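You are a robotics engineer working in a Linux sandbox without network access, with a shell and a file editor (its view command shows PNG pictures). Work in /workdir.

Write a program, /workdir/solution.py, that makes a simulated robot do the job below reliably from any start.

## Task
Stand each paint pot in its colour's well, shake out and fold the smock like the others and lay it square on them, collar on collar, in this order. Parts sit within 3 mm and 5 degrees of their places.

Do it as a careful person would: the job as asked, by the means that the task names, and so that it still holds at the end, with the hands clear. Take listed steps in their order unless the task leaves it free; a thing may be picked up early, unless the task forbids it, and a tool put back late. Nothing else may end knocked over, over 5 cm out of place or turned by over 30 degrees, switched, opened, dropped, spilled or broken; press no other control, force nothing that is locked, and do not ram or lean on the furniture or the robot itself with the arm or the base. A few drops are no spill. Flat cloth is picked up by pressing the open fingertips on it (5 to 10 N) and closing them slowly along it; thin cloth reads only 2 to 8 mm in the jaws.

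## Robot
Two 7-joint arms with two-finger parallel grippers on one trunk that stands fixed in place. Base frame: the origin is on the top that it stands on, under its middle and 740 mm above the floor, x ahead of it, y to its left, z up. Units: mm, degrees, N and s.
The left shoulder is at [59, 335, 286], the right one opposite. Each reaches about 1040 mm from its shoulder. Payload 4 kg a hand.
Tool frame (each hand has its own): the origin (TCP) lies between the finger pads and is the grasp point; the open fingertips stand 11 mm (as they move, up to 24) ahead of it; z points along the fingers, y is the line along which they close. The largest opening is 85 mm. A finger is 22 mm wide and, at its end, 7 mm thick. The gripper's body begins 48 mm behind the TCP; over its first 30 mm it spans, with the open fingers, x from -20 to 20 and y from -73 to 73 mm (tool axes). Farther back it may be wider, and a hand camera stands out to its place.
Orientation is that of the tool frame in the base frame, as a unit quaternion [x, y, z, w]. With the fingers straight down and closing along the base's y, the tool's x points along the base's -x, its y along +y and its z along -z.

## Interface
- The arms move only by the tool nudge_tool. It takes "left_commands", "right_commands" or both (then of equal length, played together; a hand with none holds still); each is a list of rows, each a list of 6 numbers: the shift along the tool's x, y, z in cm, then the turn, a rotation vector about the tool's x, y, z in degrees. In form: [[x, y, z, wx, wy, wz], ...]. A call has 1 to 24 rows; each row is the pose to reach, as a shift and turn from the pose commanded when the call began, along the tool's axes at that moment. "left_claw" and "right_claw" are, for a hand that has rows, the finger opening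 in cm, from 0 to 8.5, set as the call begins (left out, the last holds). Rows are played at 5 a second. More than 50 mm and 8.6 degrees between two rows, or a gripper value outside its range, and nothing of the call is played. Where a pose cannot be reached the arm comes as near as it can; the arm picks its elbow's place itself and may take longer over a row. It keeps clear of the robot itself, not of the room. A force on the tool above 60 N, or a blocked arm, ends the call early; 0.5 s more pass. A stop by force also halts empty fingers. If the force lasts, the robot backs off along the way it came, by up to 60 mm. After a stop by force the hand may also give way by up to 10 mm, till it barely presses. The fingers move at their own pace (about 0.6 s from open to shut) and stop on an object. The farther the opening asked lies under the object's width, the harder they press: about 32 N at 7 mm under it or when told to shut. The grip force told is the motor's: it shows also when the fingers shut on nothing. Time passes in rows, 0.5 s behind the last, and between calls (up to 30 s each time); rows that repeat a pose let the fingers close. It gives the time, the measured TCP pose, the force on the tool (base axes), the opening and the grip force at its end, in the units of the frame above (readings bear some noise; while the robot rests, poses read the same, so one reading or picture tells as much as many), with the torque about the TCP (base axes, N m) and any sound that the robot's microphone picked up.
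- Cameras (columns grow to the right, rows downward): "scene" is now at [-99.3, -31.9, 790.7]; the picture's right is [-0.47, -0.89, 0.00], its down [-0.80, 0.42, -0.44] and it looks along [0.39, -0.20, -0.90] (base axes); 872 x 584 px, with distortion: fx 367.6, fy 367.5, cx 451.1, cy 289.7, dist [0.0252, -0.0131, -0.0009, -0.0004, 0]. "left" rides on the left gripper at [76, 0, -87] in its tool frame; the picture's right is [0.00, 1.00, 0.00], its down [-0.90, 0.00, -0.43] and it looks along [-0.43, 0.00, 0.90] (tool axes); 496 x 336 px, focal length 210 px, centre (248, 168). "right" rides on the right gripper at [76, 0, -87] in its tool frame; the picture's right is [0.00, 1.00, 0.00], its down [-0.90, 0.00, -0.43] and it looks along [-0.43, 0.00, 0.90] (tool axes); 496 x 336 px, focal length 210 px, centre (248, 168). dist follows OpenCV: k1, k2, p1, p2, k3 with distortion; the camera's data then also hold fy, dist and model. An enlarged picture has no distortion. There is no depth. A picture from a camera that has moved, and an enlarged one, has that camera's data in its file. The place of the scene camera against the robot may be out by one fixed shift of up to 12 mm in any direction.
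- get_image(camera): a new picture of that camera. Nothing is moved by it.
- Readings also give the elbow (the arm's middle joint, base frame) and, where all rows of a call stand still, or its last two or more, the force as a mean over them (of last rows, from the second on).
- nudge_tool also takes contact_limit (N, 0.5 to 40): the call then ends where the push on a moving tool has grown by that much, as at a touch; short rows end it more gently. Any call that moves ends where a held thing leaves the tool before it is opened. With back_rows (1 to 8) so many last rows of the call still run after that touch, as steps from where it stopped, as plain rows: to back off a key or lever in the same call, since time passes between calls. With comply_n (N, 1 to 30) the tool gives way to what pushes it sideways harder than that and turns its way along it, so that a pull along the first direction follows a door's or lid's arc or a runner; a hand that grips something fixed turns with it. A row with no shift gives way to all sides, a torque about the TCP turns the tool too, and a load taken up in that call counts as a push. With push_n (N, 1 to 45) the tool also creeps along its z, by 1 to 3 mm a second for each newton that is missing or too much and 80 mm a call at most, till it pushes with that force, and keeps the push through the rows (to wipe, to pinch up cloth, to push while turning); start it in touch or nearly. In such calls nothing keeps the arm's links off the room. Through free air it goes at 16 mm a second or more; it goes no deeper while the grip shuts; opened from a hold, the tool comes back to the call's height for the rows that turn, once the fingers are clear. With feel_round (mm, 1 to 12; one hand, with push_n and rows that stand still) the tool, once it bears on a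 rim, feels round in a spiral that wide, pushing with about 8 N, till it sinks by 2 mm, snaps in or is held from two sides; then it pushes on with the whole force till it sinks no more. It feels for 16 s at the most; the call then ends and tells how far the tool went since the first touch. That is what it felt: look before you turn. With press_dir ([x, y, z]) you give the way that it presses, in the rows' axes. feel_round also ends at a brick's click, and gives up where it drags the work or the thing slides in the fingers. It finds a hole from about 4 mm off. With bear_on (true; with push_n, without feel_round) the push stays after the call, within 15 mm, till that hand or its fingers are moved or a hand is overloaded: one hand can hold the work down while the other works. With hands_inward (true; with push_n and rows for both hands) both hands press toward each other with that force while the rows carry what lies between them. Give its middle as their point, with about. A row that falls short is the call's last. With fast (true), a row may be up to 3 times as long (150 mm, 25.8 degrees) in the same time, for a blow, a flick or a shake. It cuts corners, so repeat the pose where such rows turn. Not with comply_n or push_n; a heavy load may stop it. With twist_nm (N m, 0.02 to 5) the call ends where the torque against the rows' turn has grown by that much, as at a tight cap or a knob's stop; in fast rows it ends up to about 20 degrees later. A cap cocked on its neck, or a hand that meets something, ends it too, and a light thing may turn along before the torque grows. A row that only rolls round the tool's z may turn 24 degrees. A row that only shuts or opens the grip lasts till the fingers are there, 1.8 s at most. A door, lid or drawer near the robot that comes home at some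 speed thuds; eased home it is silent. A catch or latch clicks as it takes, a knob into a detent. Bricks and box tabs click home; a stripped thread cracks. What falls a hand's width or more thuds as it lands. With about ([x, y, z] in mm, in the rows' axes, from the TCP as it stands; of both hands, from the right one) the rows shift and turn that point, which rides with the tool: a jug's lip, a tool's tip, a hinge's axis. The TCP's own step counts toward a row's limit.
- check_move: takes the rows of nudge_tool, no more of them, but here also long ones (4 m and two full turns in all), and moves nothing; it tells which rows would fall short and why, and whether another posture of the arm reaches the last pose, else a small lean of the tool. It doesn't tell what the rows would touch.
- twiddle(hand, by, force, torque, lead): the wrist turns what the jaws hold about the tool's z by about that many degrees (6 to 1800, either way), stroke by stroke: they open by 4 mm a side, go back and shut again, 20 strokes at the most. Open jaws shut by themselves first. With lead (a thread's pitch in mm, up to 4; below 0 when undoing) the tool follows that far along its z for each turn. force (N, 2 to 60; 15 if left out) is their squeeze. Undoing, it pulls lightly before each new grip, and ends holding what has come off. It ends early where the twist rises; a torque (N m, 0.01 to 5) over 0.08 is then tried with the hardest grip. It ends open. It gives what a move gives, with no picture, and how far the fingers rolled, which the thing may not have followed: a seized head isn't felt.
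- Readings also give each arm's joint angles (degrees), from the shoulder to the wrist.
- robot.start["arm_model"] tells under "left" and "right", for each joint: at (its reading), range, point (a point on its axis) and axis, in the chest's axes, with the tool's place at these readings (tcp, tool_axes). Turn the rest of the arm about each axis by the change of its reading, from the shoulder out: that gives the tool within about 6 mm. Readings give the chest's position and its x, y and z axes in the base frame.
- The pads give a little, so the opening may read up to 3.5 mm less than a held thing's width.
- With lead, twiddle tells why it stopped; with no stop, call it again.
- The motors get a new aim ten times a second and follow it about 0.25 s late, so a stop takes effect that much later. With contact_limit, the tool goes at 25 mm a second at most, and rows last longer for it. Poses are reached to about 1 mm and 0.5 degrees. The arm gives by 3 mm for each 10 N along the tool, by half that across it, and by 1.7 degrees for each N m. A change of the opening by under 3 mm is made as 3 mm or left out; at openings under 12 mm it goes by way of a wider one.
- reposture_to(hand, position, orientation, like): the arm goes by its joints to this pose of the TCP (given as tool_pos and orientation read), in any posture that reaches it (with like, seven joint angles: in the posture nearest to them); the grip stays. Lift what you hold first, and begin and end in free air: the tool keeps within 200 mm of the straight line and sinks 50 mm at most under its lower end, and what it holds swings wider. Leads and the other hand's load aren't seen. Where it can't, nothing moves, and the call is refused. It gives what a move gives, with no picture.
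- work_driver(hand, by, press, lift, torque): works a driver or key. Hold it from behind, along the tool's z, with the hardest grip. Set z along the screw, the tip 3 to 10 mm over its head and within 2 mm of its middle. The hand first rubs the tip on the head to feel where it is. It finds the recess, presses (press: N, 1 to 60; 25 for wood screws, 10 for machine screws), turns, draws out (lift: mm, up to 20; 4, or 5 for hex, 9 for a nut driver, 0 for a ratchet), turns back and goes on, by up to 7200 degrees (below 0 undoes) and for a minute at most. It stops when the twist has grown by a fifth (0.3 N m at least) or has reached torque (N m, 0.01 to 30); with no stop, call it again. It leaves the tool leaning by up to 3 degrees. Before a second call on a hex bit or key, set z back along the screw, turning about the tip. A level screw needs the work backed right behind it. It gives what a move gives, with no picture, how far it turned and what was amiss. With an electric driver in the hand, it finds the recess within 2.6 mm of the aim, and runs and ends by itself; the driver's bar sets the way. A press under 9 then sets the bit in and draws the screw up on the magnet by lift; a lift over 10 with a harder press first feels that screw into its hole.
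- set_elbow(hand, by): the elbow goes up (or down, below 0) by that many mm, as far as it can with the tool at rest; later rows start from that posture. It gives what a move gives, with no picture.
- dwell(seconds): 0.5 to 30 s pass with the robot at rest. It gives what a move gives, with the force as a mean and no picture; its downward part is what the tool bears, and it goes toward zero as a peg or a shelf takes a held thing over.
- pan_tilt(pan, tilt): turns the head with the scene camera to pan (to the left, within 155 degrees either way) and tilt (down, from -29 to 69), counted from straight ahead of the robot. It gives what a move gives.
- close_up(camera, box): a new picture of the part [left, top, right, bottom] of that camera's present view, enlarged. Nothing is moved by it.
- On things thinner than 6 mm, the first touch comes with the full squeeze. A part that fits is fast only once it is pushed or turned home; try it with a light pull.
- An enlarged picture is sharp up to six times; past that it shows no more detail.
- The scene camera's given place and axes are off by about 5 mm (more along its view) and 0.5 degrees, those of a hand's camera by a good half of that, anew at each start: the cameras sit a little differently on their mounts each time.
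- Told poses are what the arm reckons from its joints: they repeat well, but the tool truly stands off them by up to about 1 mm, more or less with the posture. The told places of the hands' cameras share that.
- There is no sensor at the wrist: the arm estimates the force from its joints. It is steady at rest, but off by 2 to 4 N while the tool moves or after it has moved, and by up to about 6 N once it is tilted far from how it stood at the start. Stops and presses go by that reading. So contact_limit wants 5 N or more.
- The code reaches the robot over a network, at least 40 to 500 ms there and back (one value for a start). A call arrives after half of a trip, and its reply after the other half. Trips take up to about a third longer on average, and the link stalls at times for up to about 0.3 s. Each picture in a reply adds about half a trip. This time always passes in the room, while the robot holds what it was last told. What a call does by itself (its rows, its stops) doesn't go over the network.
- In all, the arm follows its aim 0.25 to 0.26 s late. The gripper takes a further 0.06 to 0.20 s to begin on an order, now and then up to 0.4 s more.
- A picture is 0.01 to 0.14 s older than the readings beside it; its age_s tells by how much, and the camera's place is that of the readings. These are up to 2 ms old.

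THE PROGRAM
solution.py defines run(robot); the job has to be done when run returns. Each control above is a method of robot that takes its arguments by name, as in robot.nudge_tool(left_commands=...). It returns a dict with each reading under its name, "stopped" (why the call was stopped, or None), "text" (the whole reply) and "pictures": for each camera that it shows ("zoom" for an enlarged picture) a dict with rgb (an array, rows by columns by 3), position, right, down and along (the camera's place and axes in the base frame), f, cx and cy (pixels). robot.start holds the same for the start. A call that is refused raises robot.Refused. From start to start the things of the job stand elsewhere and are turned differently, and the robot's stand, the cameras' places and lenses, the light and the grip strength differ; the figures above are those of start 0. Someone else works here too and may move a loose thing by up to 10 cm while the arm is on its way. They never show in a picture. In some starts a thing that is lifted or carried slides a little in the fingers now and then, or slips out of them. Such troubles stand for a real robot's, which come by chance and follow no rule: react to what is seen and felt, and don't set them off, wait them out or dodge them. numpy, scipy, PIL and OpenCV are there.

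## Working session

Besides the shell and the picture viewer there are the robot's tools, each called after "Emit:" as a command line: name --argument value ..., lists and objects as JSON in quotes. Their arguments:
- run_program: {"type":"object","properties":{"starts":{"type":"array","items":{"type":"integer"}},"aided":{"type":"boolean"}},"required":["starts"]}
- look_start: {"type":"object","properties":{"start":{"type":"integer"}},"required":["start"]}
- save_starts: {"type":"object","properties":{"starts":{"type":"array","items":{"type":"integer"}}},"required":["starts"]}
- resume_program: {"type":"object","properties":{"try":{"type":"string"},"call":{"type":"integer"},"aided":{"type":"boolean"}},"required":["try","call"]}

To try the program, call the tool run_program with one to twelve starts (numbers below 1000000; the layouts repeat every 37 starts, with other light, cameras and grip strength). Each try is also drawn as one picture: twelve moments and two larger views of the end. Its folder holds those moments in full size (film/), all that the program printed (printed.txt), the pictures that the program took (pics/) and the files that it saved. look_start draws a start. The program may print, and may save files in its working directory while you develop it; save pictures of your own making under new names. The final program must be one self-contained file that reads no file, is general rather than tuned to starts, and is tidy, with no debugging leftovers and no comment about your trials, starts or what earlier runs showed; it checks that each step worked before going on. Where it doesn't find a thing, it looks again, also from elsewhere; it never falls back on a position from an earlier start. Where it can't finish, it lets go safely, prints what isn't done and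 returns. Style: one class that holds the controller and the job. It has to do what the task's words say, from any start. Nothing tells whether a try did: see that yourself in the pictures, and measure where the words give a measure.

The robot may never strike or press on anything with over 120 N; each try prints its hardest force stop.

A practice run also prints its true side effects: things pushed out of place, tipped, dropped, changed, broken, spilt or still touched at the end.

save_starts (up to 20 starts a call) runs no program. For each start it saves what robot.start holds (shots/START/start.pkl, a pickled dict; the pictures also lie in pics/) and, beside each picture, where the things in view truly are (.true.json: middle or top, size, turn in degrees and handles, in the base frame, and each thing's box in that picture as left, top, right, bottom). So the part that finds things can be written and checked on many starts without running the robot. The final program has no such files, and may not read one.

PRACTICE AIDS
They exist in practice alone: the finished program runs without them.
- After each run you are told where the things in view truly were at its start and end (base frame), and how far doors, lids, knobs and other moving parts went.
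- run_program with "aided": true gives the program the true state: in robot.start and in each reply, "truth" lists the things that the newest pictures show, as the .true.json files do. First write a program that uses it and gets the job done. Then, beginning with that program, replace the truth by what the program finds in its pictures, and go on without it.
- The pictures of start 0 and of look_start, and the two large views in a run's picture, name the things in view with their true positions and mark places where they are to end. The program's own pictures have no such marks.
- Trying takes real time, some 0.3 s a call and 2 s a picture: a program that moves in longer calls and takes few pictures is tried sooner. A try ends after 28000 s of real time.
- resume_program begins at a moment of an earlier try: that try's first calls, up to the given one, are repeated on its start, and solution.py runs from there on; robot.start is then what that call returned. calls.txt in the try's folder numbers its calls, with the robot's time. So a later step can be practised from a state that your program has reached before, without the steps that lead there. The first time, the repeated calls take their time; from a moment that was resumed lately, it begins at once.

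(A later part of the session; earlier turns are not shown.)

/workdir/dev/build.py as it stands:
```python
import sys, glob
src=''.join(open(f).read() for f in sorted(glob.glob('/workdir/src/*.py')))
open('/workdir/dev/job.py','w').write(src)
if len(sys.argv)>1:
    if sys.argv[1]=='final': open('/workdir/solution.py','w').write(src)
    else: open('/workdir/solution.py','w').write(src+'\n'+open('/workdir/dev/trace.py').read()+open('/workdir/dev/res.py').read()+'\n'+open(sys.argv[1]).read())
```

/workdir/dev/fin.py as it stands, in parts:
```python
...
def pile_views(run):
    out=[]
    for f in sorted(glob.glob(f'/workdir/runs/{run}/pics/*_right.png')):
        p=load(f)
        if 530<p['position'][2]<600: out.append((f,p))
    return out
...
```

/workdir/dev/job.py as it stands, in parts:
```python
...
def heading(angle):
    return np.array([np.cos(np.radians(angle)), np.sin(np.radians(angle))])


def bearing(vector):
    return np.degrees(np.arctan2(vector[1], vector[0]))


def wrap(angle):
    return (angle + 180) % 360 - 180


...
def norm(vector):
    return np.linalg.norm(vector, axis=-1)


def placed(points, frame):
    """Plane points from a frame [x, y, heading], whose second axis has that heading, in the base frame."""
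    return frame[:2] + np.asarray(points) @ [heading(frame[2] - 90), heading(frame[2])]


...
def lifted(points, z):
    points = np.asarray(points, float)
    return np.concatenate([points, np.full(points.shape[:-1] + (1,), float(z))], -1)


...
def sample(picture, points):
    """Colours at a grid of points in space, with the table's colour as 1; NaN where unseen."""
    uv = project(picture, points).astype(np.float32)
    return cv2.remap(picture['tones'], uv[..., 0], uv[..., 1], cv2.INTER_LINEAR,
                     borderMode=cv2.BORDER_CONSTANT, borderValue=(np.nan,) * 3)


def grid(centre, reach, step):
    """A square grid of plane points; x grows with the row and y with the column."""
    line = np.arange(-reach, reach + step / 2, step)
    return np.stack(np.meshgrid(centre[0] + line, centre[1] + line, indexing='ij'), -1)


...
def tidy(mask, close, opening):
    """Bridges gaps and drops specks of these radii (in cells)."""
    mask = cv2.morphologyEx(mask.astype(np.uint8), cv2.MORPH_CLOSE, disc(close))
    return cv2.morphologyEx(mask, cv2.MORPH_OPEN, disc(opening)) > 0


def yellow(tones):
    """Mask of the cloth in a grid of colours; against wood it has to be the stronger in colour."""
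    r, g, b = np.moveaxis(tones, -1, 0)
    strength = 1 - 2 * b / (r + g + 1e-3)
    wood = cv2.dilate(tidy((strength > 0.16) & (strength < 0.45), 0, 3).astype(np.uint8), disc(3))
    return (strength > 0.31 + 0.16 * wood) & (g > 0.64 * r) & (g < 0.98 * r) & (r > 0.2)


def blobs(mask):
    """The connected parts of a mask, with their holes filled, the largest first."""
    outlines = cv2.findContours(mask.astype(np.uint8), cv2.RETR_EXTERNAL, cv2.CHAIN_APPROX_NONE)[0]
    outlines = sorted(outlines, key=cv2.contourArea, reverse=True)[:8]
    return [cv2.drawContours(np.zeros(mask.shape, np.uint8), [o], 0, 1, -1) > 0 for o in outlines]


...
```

View /workdir/dev/v.jpg

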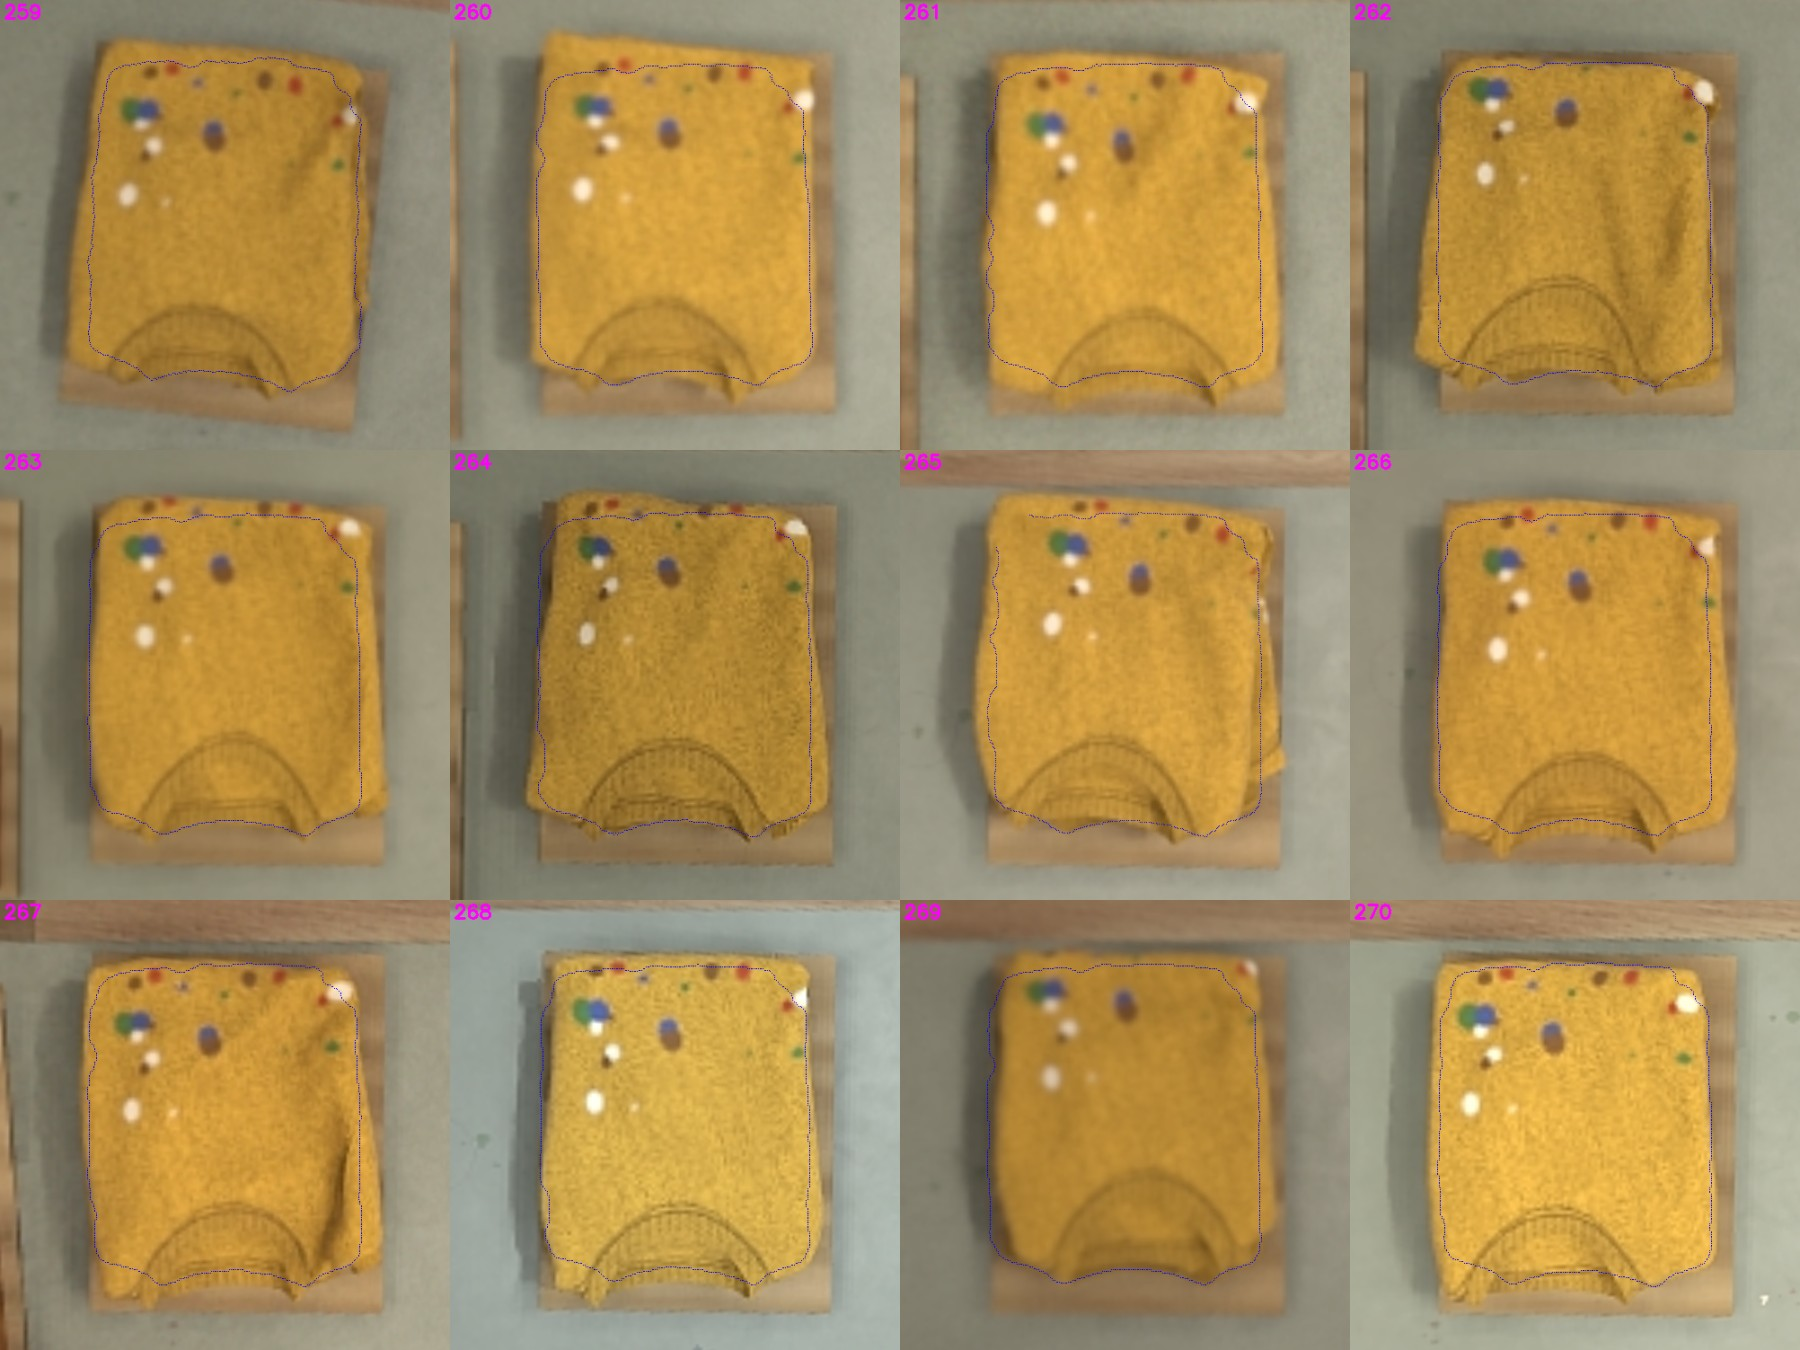

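```bash
cd /workdir; for s in 259 260 261 262 263 264 265 266 267 268 269 270; do echo $s $(ls runs/052_start$s) ; done; grep -n -i "force\|60" runs/052_start265/calls.txt | grep -i "stop" | head; cat dev/seq.py | head -40; ls dev
```

```text
259 calls.txt film film.png pics printed.txt solution.py
260 calls.txt film film.png pics printed.txt solution.py
261 calls.txt film film.png pics printed.txt solution.py
262 calls.txt film film.png pics printed.txt solution.py
263 calls.txt film film.png pics printed.txt solution.py
264 calls.txt film film.png pics printed.txt solution.py
265 calls.txt film film.png pics printed.txt solution.py
266 calls.txt film film.png pics printed.txt solution.py
267 calls.txt film film.png pics printed.txt solution.py
268 calls.txt film film.png pics printed.txt solution.py
269 calls.txt film film.png pics printed.txt solution.py
270 calls.txt film film.png pics printed.txt solution.py
"""all high right-hand views of a clean run"""
from fin import *
fs=[f for run in sys.argv[3:] for f,p in pile_views(run)]
ims=[]
for f in fs:
    p=load(f); p['tones'][int(.6*336):]=np.nan
    sight=np.array([p['right'],p['down'],p['along']]).T@[0,-.29,1]; c=(p['position']-sight/sight[2]*p['position'][2])[:2]
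    im=np.nan_to_num(sample(p,lifted(grid(c,300,600/299)[::-1,::-1],25))).astype(np.uint8).copy()
    cv2.putText(im,f.split('start')[-1].replace('/pics','')[:-10],(4,18),0,.6,(255,0,255),2); ims.append(im[:300,:300])
cols,w=int(sys.argv[1]),int(sys.argv[2])
while len(ims)%cols: ims.append(ims[0]*0)
m=np.vstack([np.hstack(ims[i:i+cols]) for i in range(0,len(ims),cols)])
cv2.imwrite('/workdir/dev/v.jpg',cv2.resize(m,None,fx=w/m.shape[1],fy=w/m.shape[1],interpolation=cv2.INTER_AREA),[1,88])
__pycache__
base.py
build.py
c1.py
c2.py
c3.py
callpic.py
colour.pkl
data.py
e1.py
e10.py
e11.py
e12.py
e13.py
e14.py
e2.py
e3.py
e4.py
e5.py
e6.py
e7.py
e8.py
e9.py
ed.py
f1.py
fin.py
final.py
full.py
geo.py
job.py
k.py
last.py
lays.npy
lays.pkl
lib.py
lint.py
meas.py
mont.py
o.py
p1.py
p2.py
packs.py
pm.py
r19.py
r_pots.py
r_stack.py
res.py
seq.py
sheet0.jpg
sheet12.jpg
sheet24.jpg
show.py
t.py
t_bias.py
t_collar.py
t_collar2.py
t_collar3.py
t_colour.py
t_final.py
t_fit.py
t_flaps.py
t_gate.py
t_gate2.py
t_held.py
t_holder.py
t_lays.py
t_mock.py
t_neck.py
t_new.py
t_pack.py
t_pair.py
t_sat.py
t_scene.py
t_seated.py
t_seated2.py
t_seated3.py
t_seated4.py
t_seq.py
t_sleeve.py
t_steps.py
t_time.py
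t_trail.py
t_trans.py
t_trap.py
t_true.py
t_vis.py
t_wall.py
t_width.py
tr.py
trace.py
v.jpg
v.png
v1.jpg
v2.jpg
x1.py
x2.py
x3.py
x4.py
x5.py
x6.py
```

```bash
cd /workdir; ls runs/052_start265/film; head -5 runs/052_start265/calls.txt; grep -n -i "stop\|above 60\|over" runs/052_start265/calls.txt | cut -c1-220 | head -20; python - <<'E'
import cv2
for s in (265,267):
    im=cv2.imread(f'runs/052_start{s}/film.png'); print(im.shape)
E
```

```text
00_0s.png
01_33s.png
02_77s.png
03_115s.png
04_162s.png
05_218s.png
06_344s.png
07_481s.png
08_605s.png
09_708s.png
10_834s.png
11_943s.png
1 0.1 s get_image
2 8.3 s reposture_to
3 16.7 s reposture_to
4 16.8 s get_image
5 22.4 s nudge_tool
(1000, 1280, 3)
(1000, 1280, 3)
```

View /workdir/runs/052_start265/film.png

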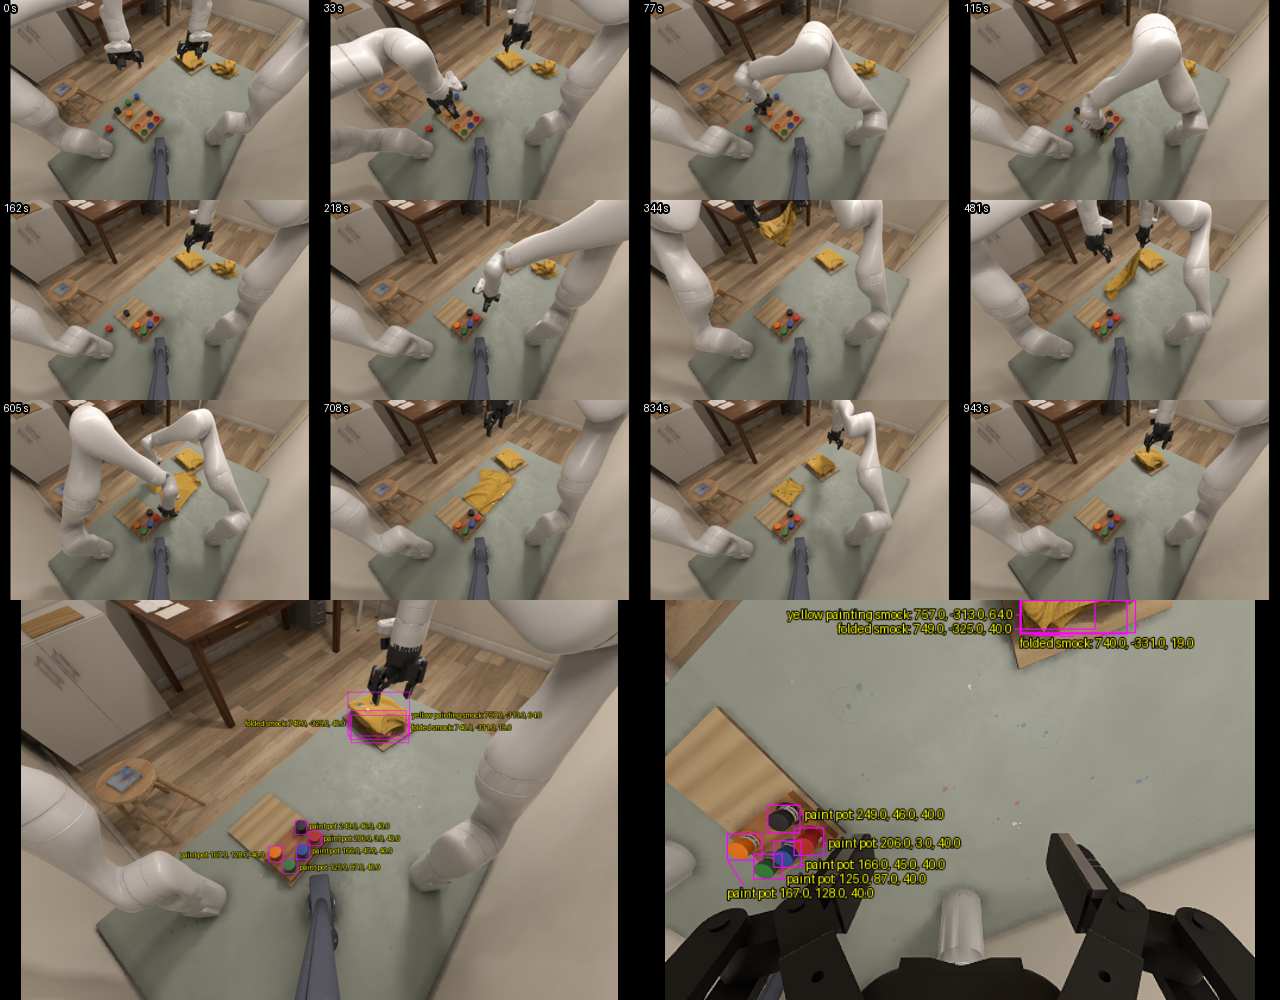

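```bash
cd /workdir; awk '{printf "%s:%s:%s ", $1,$2,substr($4,1,4)} NR%14==0{print ""}' runs/052_start265/calls.txt; echo; cd dev; python seq.py 6 1800 052_start265; cat callpic.py; cat last.py | head -30; cat res.py
```

```text
1:0.1:get_ 2:8.3:repo 3:16.7:repo 4:16.8:get_ 5:22.4:nudg 6:27.0:nudg 7:27.4:get_ 8:27.8:clos 9:30.8:nudg 10:30.9:get_ 11:31.4:clos 12:33.1:set_ 13:35.8:nudg 14:35.9:get_ 
15:36.3:clos 16:38.8:set_ 17:41.5:nudg 18:41.6:get_ 19:42.0:clos 20:45.6:nudg 21:51.7:repo 22:54.7:nudg 23:54.8:get_ 24:55.2:clos 25:58.0:nudg 26:58.2:get_ 27:58.6:clos 28:61.6:nudg 
29:61.8:get_ 30:62.1:clos 31:63.9:set_ 32:66.6:nudg 33:66.7:get_ 34:67.1:clos 35:70.3:nudg 36:70.5:get_ 37:74.6:nudg 38:74.7:get_ 39:74.9:clos 40:77.0:nudg 41:78.5:nudg 42:79.9:nudg 
43:81.0:nudg 44:83.4:nudg 45:83.6:get_ 46:84.0:clos 47:84.2:clos 48:86.2:nudg 49:87.4:nudg 50:89.5:nudg 51:90.7:nudg 52:91.9:nudg 53:93.2:nudg 54:93.3:get_ 55:93.5:clos 56:95.0:nudg 
57:95.2:get_ 58:95.4:clos 59:97.5:nudg 60:97.6:get_ 61:97.9:clos 62:100.0:nudg 63:101.4:nudg 64:102.7:nudg 65:104.3:nudg 66:107.6:nudg 67:107.7:get_ 68:108.1:clos 69:108.4:clos 70:111.3:nudg 
71:112.6:nudg 72:114.6:nudg 73:115.9:nudg 74:117.1:nudg 75:118.2:nudg 76:118.3:get_ 77:118.5:clos 78:120.2:nudg 79:120.4:get_ 80:120.6:clos 81:123.2:nudg 82:123.3:get_ 83:124.2:nudg 84:124.4:get_ 
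85:124.6:clos 86:126.8:nudg 87:128.4:nudg 88:129.8:nudg 89:131.4:nudg 90:134.3:nudg 91:134.5:get_ 92:134.9:clos 93:135.1:clos 94:137.0:nudg 95:138.2:nudg 96:140.3:nudg 97:141.5:nudg 98:142.8:nudg 
99:144.0:nudg 100:144.1:get_ 101:144.3:clos 102:145.9:nudg 103:146.1:get_ 104:146.3:clos 105:148.9:nudg 106:149.1:get_ 107:149.3:clos 108:151.5:nudg 109:152.9:nudg 110:154.6:nudg 111:156.0:nudg 112:157.3:nudg 
113:161.7:nudg 114:161.8:get_ 115:166.4:nudg 116:166.6:get_ 117:166.8:clos 118:169.1:nudg 119:170.6:nudg 120:172.0:nudg 121:173.3:nudg 122:176.1:nudg 123:176.3:get_ 124:176.7:clos 125:176.9:clos 126:178.9:nudg 
127:180.1:nudg 128:182.2:nudg 129:183.5:nudg 130:185.4:nudg 131:186.8:nudg 132:186.9:get_ 133:187.2:clos 134:188.6:nudg 135:188.8:get_ 136:189.0:clos 137:192.3:nudg 138:192.4:get_ 139:192.6:clos 140:197.8:nudg 
141:199.4:nudg 142:200.9:nudg 143:202.1:nudg 144:206.0:nudg 145:206.1:get_ 146:206.5:clos 147:206.8:clos 148:208.9:nudg 149:210.1:nudg 150:211.9:nudg 151:213.1:nudg 152:214.4:nudg 153:216.0:nudg 154:216.1:get_ 
155:216.3:clos 156:217.7:nudg 157:217.8:get_ 158:218.0:clos 159:222.9:nudg 160:223.1:get_ 161:223.3:clos 162:227.4:nudg 163:227.5:get_ 164:230.8:nudg 165:231.0:get_ 166:235.3:nudg 167:236.9:nudg 168:238.2:nudg 
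169:244.0:nudg 170:250.3:nudg 171:254.3:nudg 172:259.5:nudg 173:263.9:nudg 174:264.1:get_ 175:266.7:set_ 176:270.5:nudg 177:272.0:nudg 178:273.3:nudg 179:279.1:nudg 180:281.3:nudg 181:283.9:nudg 182:285.9:nudg 
183:289.0:nudg 184:290.6:nudg 185:294.2:nudg 186:298.4:nudg 187:299.9:nudg 188:302.3:nudg 189:305.3:nudg 190:305.4:get_ 191:309.5:nudg 192:311.0:nudg 193:312.2:nudg 194:314.7:nudg 195:320.1:nudg 196:321.2:nudg 
197:325.6:nudg 198:329.4:nudg 199:329.6:get_ 200:332.8:nudg 201:334.5:nudg 202:335.8:nudg 203:338.4:nudg 204:339.8:nudg 205:341.9:nudg 206:343.9:nudg 207:346.8:nudg 208:348.4:nudg 209:354.4:nudg 210:359.5:nudg 
211:361.0:nudg 212:363.4:nudg 213:368.8:nudg 214:372.6:nudg 215:372.7:get_ 216:374.2:nudg 217:374.4:get_ 218:379.8:nudg 219:381.3:nudg 220:382.5:nudg 221:383.8:nudg 222:389.6:nudg 223:395.1:nudg 224:396.9:nudg 
225:402.1:nudg 226:406.6:nudg 227:406.7:get_ 228:410.7:nudg 229:412.3:nudg 230:413.5:nudg 231:414.7:nudg 232:416.4:nudg 233:418.6:nudg 234:420.8:nudg 235:422.0:nudg 236:426.0:nudg 237:426.8:nudg 238:432.3:nudg 
239:437.6:nudg 240:439.0:nudg 241:440.6:nudg 242:445.4:nudg 243:448.9:nudg 244:449.1:get_ 245:451.3:nudg 246:451.5:get_ 247:455.8:nudg 248:457.3:nudg 249:458.6:nudg 250:459.8:nudg 251:462.2:nudg 252:468.4:nudg 
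253:469.9:nudg 254:475.1:nudg 255:476.8:set_ 256:480.6:nudg 257:480.8:get_ 258:483.8:nudg 259:485.3:nudg 260:486.6:nudg 261:487.8:nudg 262:489.7:nudg 263:491.1:nudg 264:493.9:nudg 265:495.3:nudg 266:498.2:nudg 
267:499.0:nudg 268:504.0:nudg 269:509.7:nudg 270:511.1:nudg 271:512.8:nudg 272:518.0:nudg 273:521.6:nudg 274:521.8:get_ 275:526.0:nudg 276:527.6:nudg 277:528.8:nudg 278:530.0:nudg 279:535.9:nudg 280:541.6:nudg 
281:542.8:nudg 282:547.3:nudg 283:549.5:set_ 284:553.9:nudg 285:554.0:get_ 286:558.2:nudg 287:559.8:nudg 288:561.0:nudg 289:562.2:nudg 290:563.7:nudg 291:565.3:nudg 292:568.1:nudg 293:569.7:nudg 294:573.0:nudg 
295:573.9:nudg 296:578.9:nudg 297:584.5:nudg 298:586.0:nudg 299:587.6:nudg 300:592.2:nudg 301:593.9:set_ 302:597.6:nudg 303:597.7:get_ 304:604.6:nudg 305:606.3:nudg 306:607.5:nudg 307:613.4:nudg 308:615.6:nudg 
309:618.2:nudg 310:619.5:nudg 311:621.3:nudg 312:622.2:nudg 313:628.1:nudg 314:633.5:nudg 315:637.5:nudg 316:639.0:nudg 317:641.6:nudg 318:643.9:set_ 319:648.6:nudg 320:653.4:nudg 321:653.6:get_ 322:659.8:nudg 
323:661.3:nudg 324:662.6:nudg 325:663.8:nudg 326:669.7:nudg 327:671.9:nudg 328:674.1:nudg 329:676.1:nudg 330:678.7:nudg 331:679.6:nudg 332:683.8:nudg 333:688.6:nudg 334:692.6:nudg 335:694.0:nudg 336:696.8:nudg 
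337:699.2:set_ 338:703.2:nudg 339:708.2:nudg 340:708.4:get_ 341:715.1:nudg 342:716.6:nudg 343:717.9:nudg 344:719.3:nudg 345:721.5:nudg 346:723.0:nudg 347:725.5:nudg 348:727.0:nudg 349:729.0:nudg 350:732.6:nudg 
351:734.1:set_ 352:738.6:nudg 353:738.7:get_ 354:745.6:repo 355:751.4:nudg 356:753.7:nudg 357:754.9:nudg 358:756.2:nudg 359:758.6:nudg 360:761.0:nudg 361:762.8:nudg 362:767.2:nudg 363:770.8:nudg 364:771.0:get_ 
365:776.8:nudg 366:779.1:nudg 367:780.5:nudg 368:786.3:nudg 369:788.8:nudg 370:791.5:nudg 371:791.8:get_ 372:792.0:clos 373:796.5:nudg 374:797.9:nudg 375:799.9:nudg 376:805.0:nudg 377:807.1:set_ 378:810.3:nudg 
379:810.5:get_ 380:813.8:nudg 381:814.0:get_ 382:817.2:nudg 383:821.7:nudg 384:823.5:nudg 385:826.2:nudg 386:827.8:nudg 387:831.0:nudg 388:831.3:get_ 389:833.8:nudg 390:839.6:nudg 391:841.5:nudg 392:844.3:nudg 
393:846.7:nudg 394:849.9:nudg 395:850.0:get_ 396:853.1:nudg 397:853.3:get_ 398:858.7:nudg 399:861.0:nudg 400:862.2:nudg 401:863.5:nudg 402:864.6:nudg 403:869.9:nudg 404:874.0:nudg 405:875.4:nudg 406:877.2:nudg 
407:881.9:nudg 408:883.5:set_ 409:888.3:nudg 410:888.5:get_ 411:894.0:nudg 412:895.0:nudg 413:900.0:nudg 414:901.9:nudg 415:905.7:nudg 416:907.6:nudg 417:913.0:nudg 418:913.2:get_ 419:916.9:nudg 420:917.0:get_ 
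421:919.5:nudg 422:919.6:get_ 423:919.8:clos 424:921.4:nudg 425:921.5:get_ 426:921.7:clos 427:924.4:nudg 428:924.5:get_ 429:924.8:clos 430:926.9:nudg 431:927.0:get_ 432:927.2:clos 433:929.5:nudg 434:929.6:get_ 
435:929.8:clos 436:931.4:nudg 437:931.5:get_ 438:931.7:clos 439:933.1:nudg 440:933.2:get_ 441:933.4:clos 442:935.5:nudg 443:935.7:get_ 444:935.9:clos 445:937.8:nudg 446:937.9:get_ 447:938.1:clos 448:940.2:nudg 
449:940.3:get_ 450:940.5:clos 451:942.9:nudg 
import sys,glob,re
def callpic(run,n):
    "picture file of the n-th call of a run"
    calls=[l.split() for l in open(f'/workdir/runs/{run}/calls.txt')]
    k=sum(1 for c in calls[:n] if c[-1] in('get_image','close_up'))
    files=sorted(f for f in glob.glob(f'/workdir/runs/{run}/pics/*.png') if not f.split('/')[-1].startswith('000'))
    return files[k-1]
if __name__=='__main__':
    print(*[callpic(sys.argv[1],int(n)) for n in sys.argv[2:]])
"""python last.py RUN starts n : the last n top views (smock/final) of each start"""
import sys,glob,subprocess
run,starts,n=sys.argv[1],sys.argv[2].split(','),int(sys.argv[3])
kinds=sys.argv[5].split(',') if len(sys.argv)>5 else ['smock','final']
pats=[]
for s in starts:
    fs=[f for f in sorted(glob.glob(f'/workdir/runs/{run}_start{s}/[0-9]*.pkl')) if any(f.endswith('_'+k+'.pkl') for k in kinds)][-n:]
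    fs=fs[:1]*(n-len(fs))+fs
    pats+=[f[14:-4] for f in fs]
subprocess.run(['python','show.py',str(n),sys.argv[4] if len(sys.argv)>4 else '1800']+pats,cwd='/workdir/dev')
import glob
def resumed(robot):
    j = Traced(robot)
    best = (1e9, None)
    for f in glob.glob('/workdir/runs/*/memo_*.pkl'):
        if int(f.split('/')[3][:3]) < 29: continue
        near = [g for g in glob.glob(f.rsplit('/', 1)[0] + '/[0-9]*.pkl') if abs(int(g.rsplit('/', 1)[1][:3]) - int(f[-7:-4])) <= 1]
        m = pickle.load(open(f, 'rb'))
        s = m.get('at') or (pickle.load(open(near[-1], 'rb'))['state'] if near else None)
        if s is None: continue
        d = sum(norm(np.subtract(s[h + '_tool_pos'], robot.start[h + '_tool_pos'])) for h in HANDS) + abs(s['t'] - robot.start['t'])
        best = min(best, (d, f))
    j.recall(best[1]); log('MEMO', best)
    return j
def watch(j, target, frm=-100, dist=330, lean=65):
    """puts the left hand where its camera sees the target from the side"""
    d = np.r_[heading(frm) * np.sin(np.radians(lean)), -np.cos(np.radians(lean))]
    tip = np.array(target, float) - d * dist + [0, 0, 0]
    j.travel('left', pose(tip, max(tip[2], 90), frm, heading(frm) * lean), 85, 200)
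def snap(j, name, target=None, reach=170, cam='left'):
    p = j.call('get_image', camera=cam)['pictures'][cam]
    if target is not None:
        c = project(p, np.array(target, float)); r = reach * p['f'] / norm(np.array(target) - p['position'])
        h, w = p['rgb'].shape[:2]
        box = [max(0, c[0] - r * 1.3), max(0, c[1] - r * .9), min(w, c[0] + r * 1.3), min(h, c[1] + r * .9)]
        if box[2] - box[0] > 20 and box[3] - box[1] > 20:
            p = j.call('close_up', camera=cam, box=[int(x) for x in box])['pictures']['zoom']
    p['rgb'] = cv2.resize(p['rgb'], (496, int(496 * p['rgb'].shape[0] / p['rgb'].shape[1])))
    j.keep(name, p, raw=True)
def tell(j, what):
    t = [t for t in j.truth or [] if 'smock' in t['name']]
    log('TRUTH', what, t)
def final(j):
    j.keep('final', j.overlook(j.pile[:2], -90), centre=j.pile[:2], z=70, reach=180); tell(j, 'final')
```

View /workdir/dev/v.jpg

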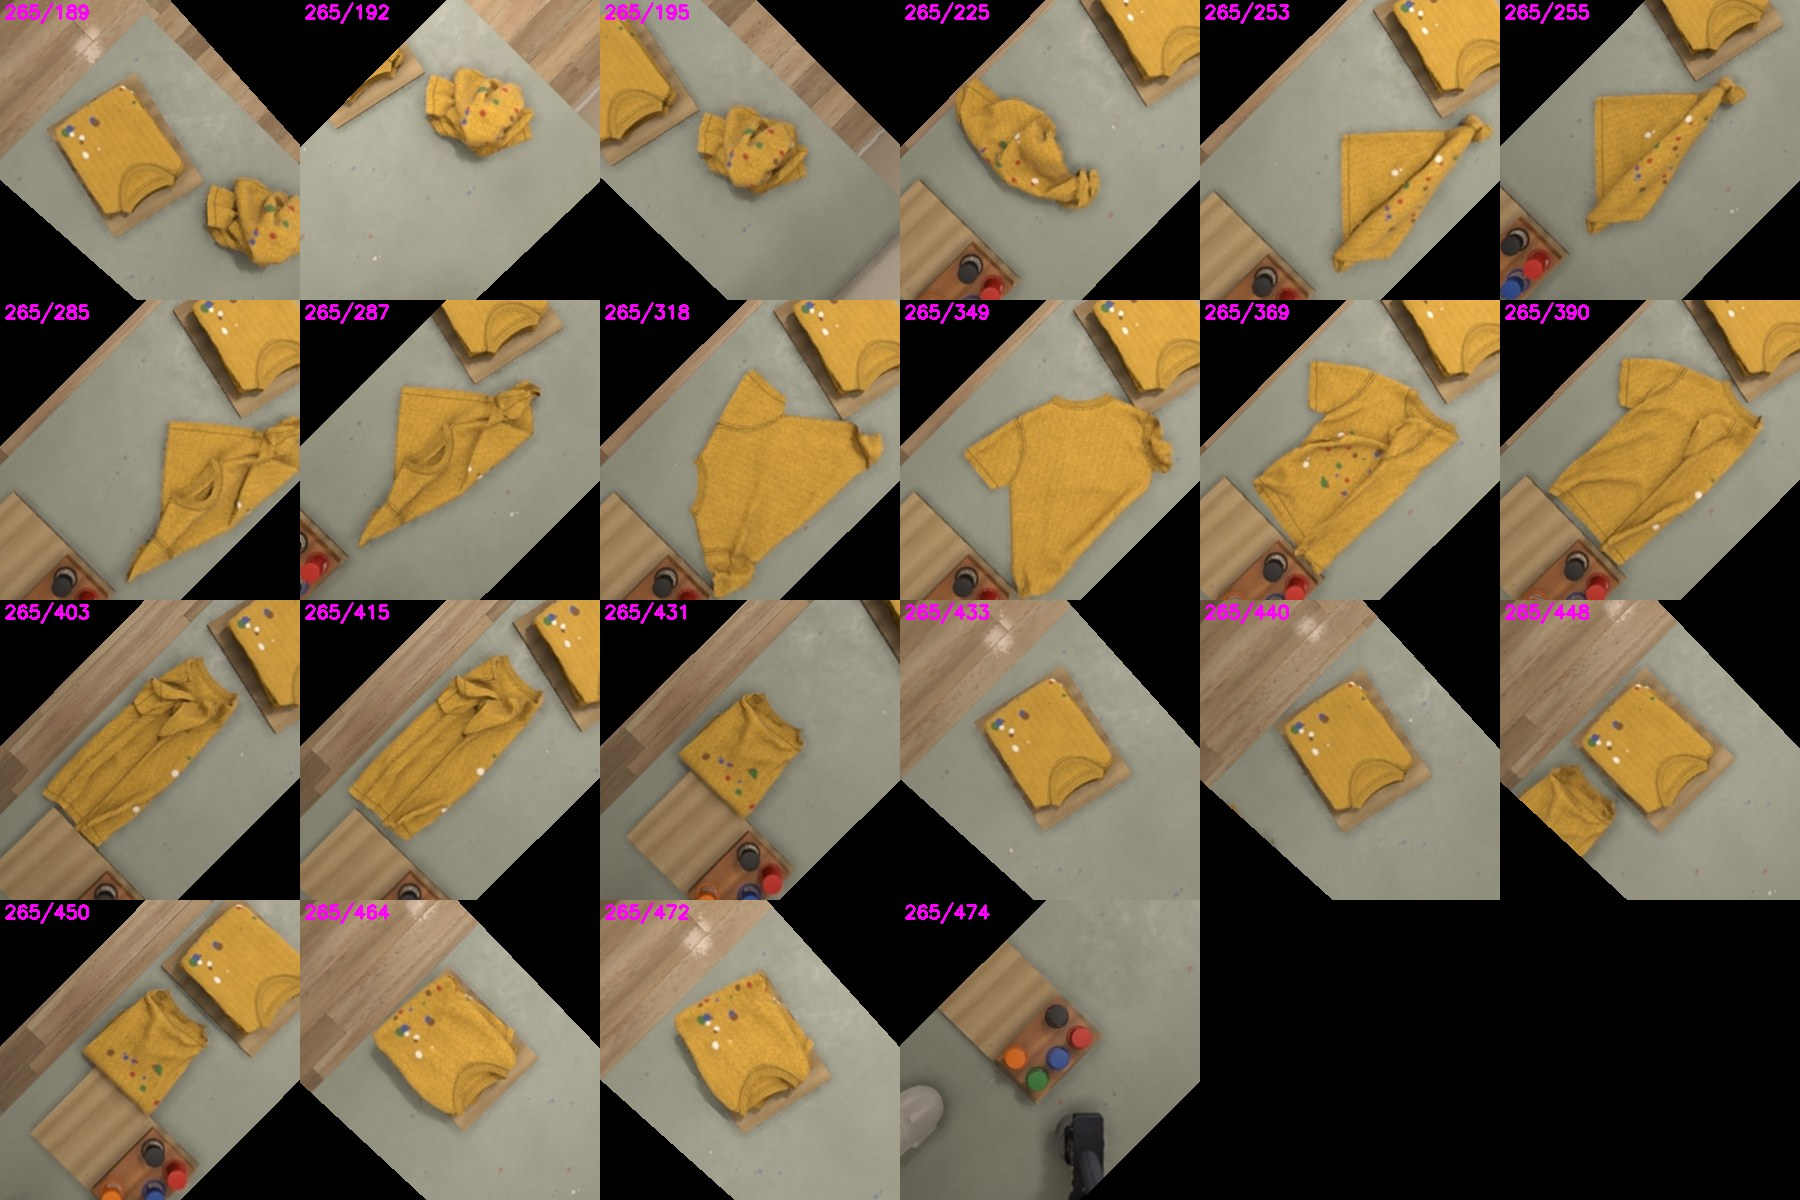

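```bash
cd /workdir/dev; cat fin.py; cat > zz.py <<'E'
import sys
from fin import *
ims=[]
for run in sys.argv[1:]:
    V=pile_views(run)
    for f,p in V[-3:-1]:
        im=cv2.imread(f); 
        im=cv2.resize(im[:200,130:370],None,fx=2.5,fy=2.5,interpolation=cv2.INTER_CUBIC)
        cv2.putText(im,f.split('start')[-1].replace('/pics','')[:-10],(4,18),0,.6,(255,0,255),2); ims.append(im)
    film=cv2.imread(f'/workdir/runs/{run}/film.png')
    ims.append(cv2.resize(film[600:,640:],(600,500)))
cv2.imwrite('v.jpg',np.vstack([np.hstack(ims[i:i+3]) for i in range(0,len(ims),3)]),[1,92])
E
python zz.py 052_start265 052_start267 052_start263
```

```text
"""ortho views of the last pictures of the pile in clean runs"""
import sys,glob,json,cv2,numpy as np
sys.path.insert(0,'/workdir/dev')
from job import *
def load(f):
    p={k:np.array(v) if isinstance(v,list) else v for k,v in json.load(open(f[:-3]+'json')).items()}
    p['tones']=cv2.imread(f).astype(np.float32); return p
def pile_views(run):
    out=[]
    for f in sorted(glob.glob(f'/workdir/runs/{run}/pics/*_right.png')):
        p=load(f)
        if 530<p['position'][2]<600: out.append((f,p))
    return out
if __name__=='__main__':
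    ims=[]
    for a in sys.argv[3:]:
        run,x,y=a.split(',')[:3]; c=np.array([float(x),float(y)])
        views=[(f,p) for f,p in pile_views(run) if norm(p['position'][:2]-c)<220]
        f,p=views[-1]
        g=grid(c,170,340/500)[::-1,::-1]
        im=np.nan_to_num(sample(p,lifted(g,66))).astype(np.uint8).copy()
        for k in range(0,340,20): cv2.line(im,(int(k*500/340),494),(int(k*500/340),500),(255,0,0),2)
        cv2.putText(im,f.split('start')[-1].replace('/pics','')[:-4],(4,20),0,.7,(255,0,255),2); ims.append(im)
    cols,w=int(sys.argv[1]),int(sys.argv[2])
    while len(ims)%cols: ims.append(ims[0]*0)
    m=np.vstack([np.hstack(ims[i:i+cols]) for i in range(0,len(ims),cols)])
    cv2.imwrite('/workdir/dev/v.jpg',cv2.resize(m,None,fx=w/m.shape[1],fy=w/m.shape[1],interpolation=cv2.INTER_AREA),[1,90])
```

View /workdir/dev/v.jpg

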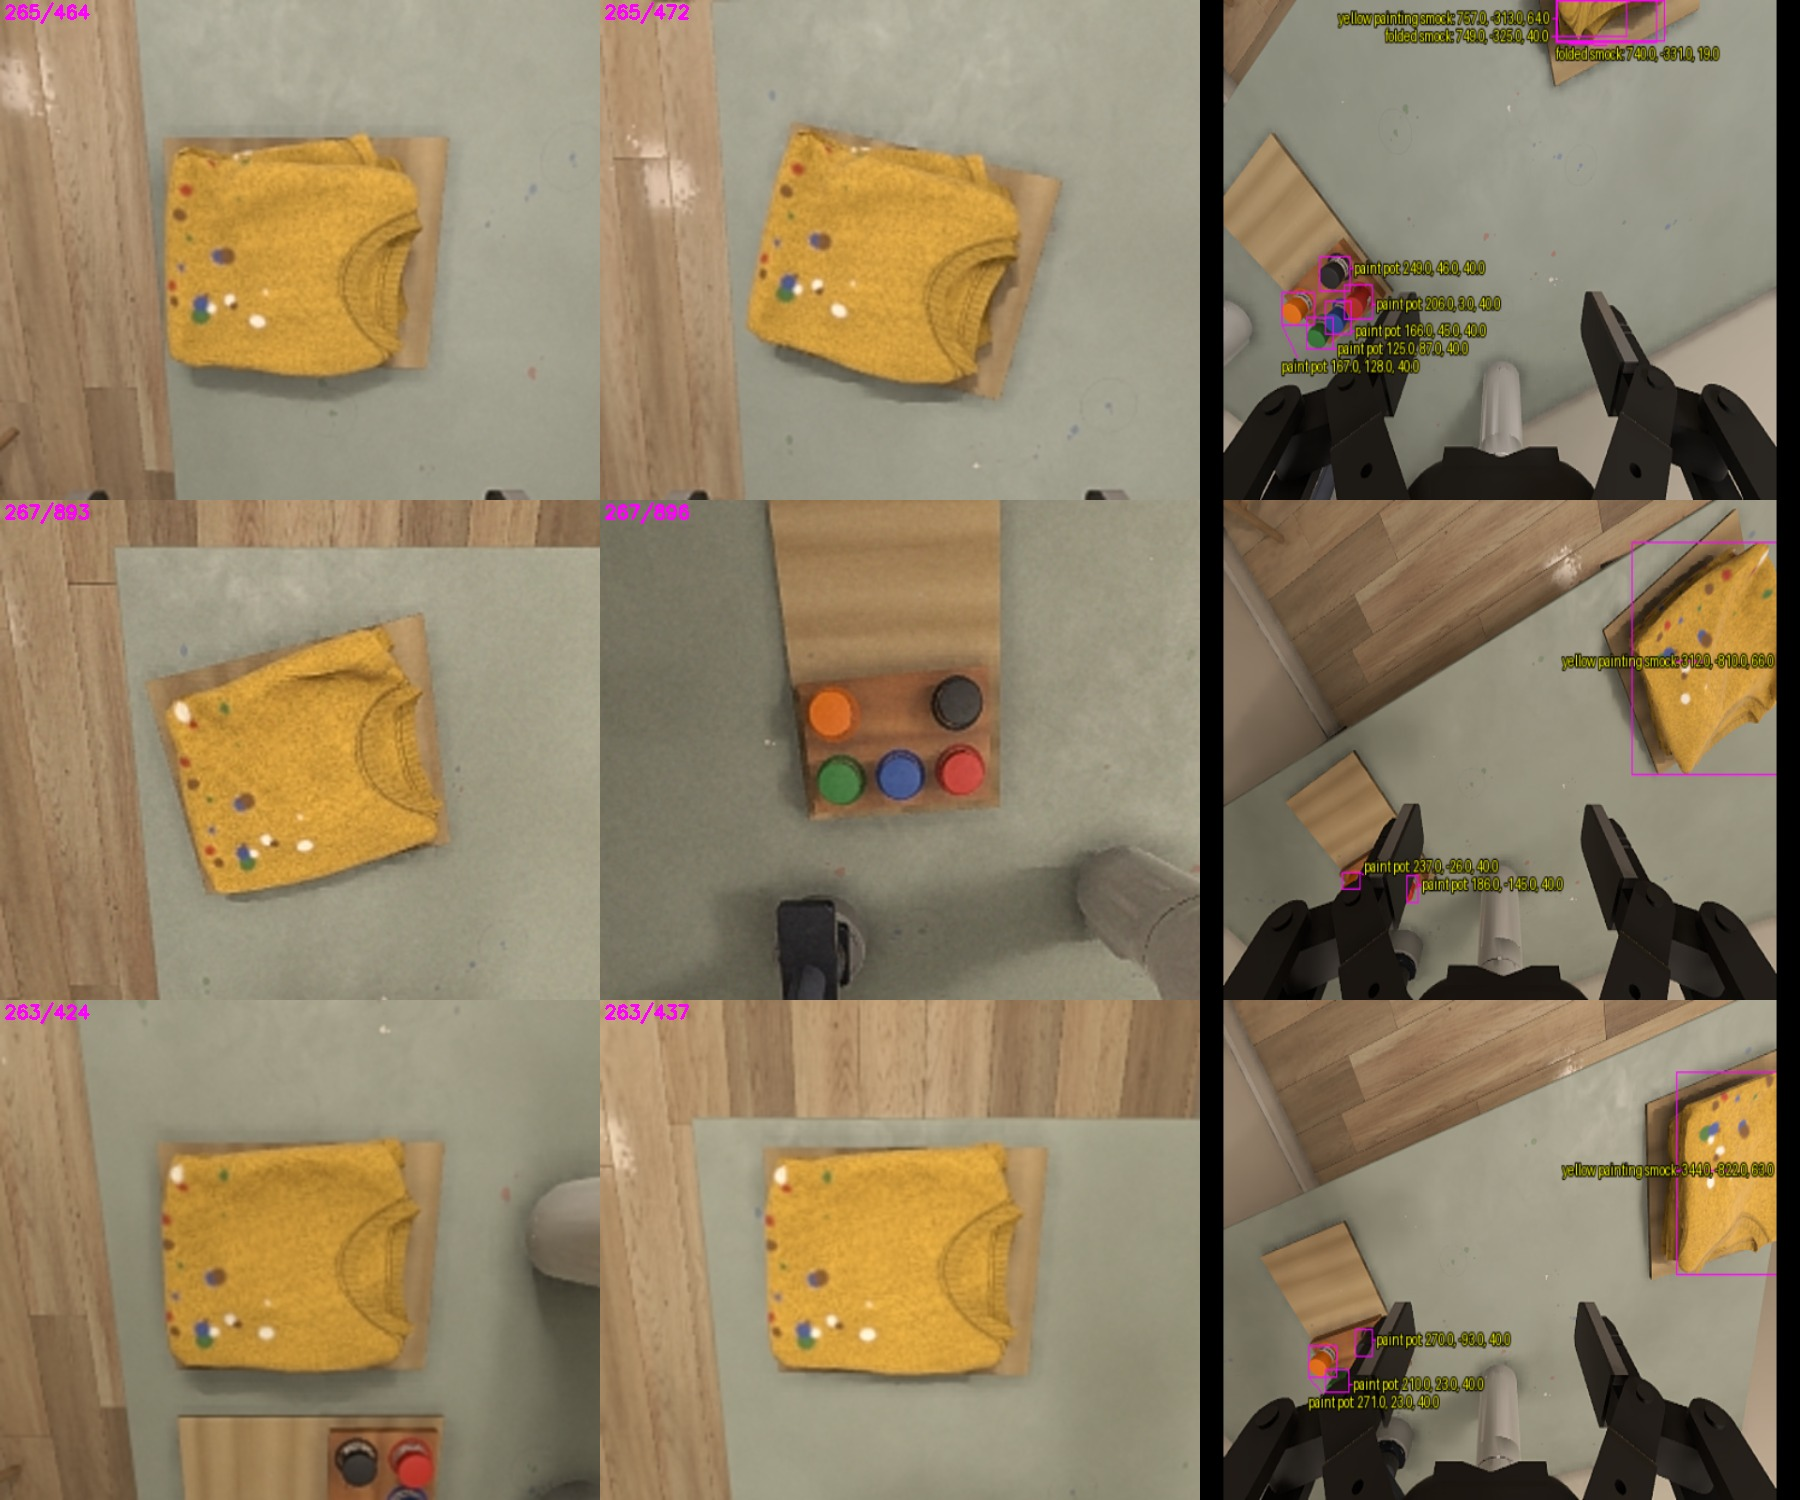

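```bash
cd /workdir/dev; nproc; python build.py; cat > t_peep.py <<'E'
"""all views in which a freshly laid smock lies on the pile"""
import sys,pickle
from fin import *
np.set_printoptions(precision=0,suppress=True,linewidth=200)
def tones(f,p):
    rgb=cv2.GaussianBlur(cv2.imread(f)[...,::-1].astype(np.float32),(0,0),.7)
    s=sample(dict(p,tones=rgb),lifted(grid(p['position'],300,10),0)).reshape(-1,3); r,g,b=s.T
    s=s[(r<1.14*g)&(r>.75*g)&(b>.68*g)&(b<1.1*g)&(g>70)]
    return dict(p,tones=rgb/np.median(s,0))
def patch(q,z,c):
    pts=grid(c,190,3); m=tidy(tidy(yellow(sample(q,lifted(pts,z))),0,1),3,1)
    b=blobs(m); b=min(b[:2],key=lambda b:norm(pts[b].mean(0)-c)); return pts,b
out=[]
for run in sorted(glob.glob('/workdir/runs/049_*')+glob.glob('/workdir/runs/052_*')):
    run=run.split('/')[-1]
    V=pile_views(run); fwd=45 if int(run.split('start')[1])%37 in (6,24,28) else 0
    num=lambda f:int(f.split('/')[-1].split('_')[0])
    V.sort(key=lambda v:num(v[0]))
    turned=[abs(wrap(bearing(-p['down'])-fwd+90))<25 for f,p in V]
    for i in range(2,len(V)):
        if turned[i] and not turned[i-1] and num(V[i][0])-num(V[i-1][0])>=13:
            j=max(k for k in range(i) if turned[k])
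            if norm(V[i][1]['position'][:2]-V[j][1]['position'][:2])>60 or i-j>3: continue
            q0,q1=tones(*V[j]),tones(*V[i]); c=q1['position'][:2]+heading(fwd-90)*42
            pts,b0=patch(q0,51,c)
            m,size,a=cv2.minAreaRect(pts[b0].astype(np.float32)); a=a+90*(size[1]>size[0]); a=min((a,a+180),key=lambda a:abs(wrap(a-fwd-180)))
            fr=np.r_[m,a]; fr=np.r_[placed([0,np.clip(229-4-max(size),0,12)/2],fr),a]
            _,b1=patch(q1,68,c)
            out.append((run[9:]+'/%d'%num(V[i][0]),q1,fr,pts[b1]))
print(len(out),[o[0] for o in out])
pickle.dump(out,open('peep.pkl','wb'))
E
python t_peep.py; ls /workdir/runs/*/*_final.pkl | wc -l; sed -n 1,40p t_gate2.py
```

```text
2
31 ['230/340', '230/651', '239/413', '241/381', '243/322', '245/316', '246/329', '247/343', '248/319', '251/377', '252/320', '254/653', '259/338', '259/630', '259/916', '260/351', '260/620', '260/818', '261/429', '261/755', '262/316', '263/424', '264/393', '265/464', '266/311', '267/340', '267/608', '267/880', '268/364', '269/337', '270/387']
79
from t_fit import *
rows=pickle.load(open('lays.pkl','rb')); ims=[]
for r in rows:
    j,p=load(r['f']); frame,crease=r['frame'],r['crease']
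    side=min((1,-1),key=lambda s: mirrored(placed([[160*s,0],[190*s,338]],frame),*crease)[1].max())
    pts=placed((grid((0,0),1,1/30)*[60,95]+[70,135])*[side,1],frame)
    t=sample(p,lifted(pts,8)); r_,g,b=np.moveaxis(t,-1,0)
    paint=((g<0.62*r_)|(g>r_)|(b>0.62*g)).sum()
    L=np.log(np.nan_to_num(r_,nan=1)+.02)
    d=cv2.GaussianBlur(L,(0,0),1.5)-cv2.GaussianBlur(L,(0,0),6)
    w=np.percentile(abs(d),98)*100
    flat=local(r['o'],frame); nk=flat[(abs(flat[:,0])<75)&(flat[:,1]>300)]
    neck=abs(smock_distance(nk)).mean() if len(nk) else -1
    c=local(r['cells'],frame)*[side,1]
    tips=[c[abs(c[:,0]-x)<10,1].max(initial=0)-422 for x in (-52,52)]
    tipd=[norm(c-[x,422]).min() for x in (-52,52)]
    name=r['f'][14:-10].replace('_start','/')
    print(name,'misfit %.1f panel %.0f slant %.0f paint %d wr %.1f neck %.1f tips %.0f %.0f'%(r['misfit'],r['panel'],r['slant'],paint,w,neck,*tipd))
    if paint<15:
        im,px=view(j,p,r['cells'].mean(0),260,8,1.2)
        cv2.putText(im,name+' w%.1f t%.0f'%(w,max(tipd)),(4,22),0,.7,(255,0,255),2); ims.append(im)
mont(ims,6,2000)
```

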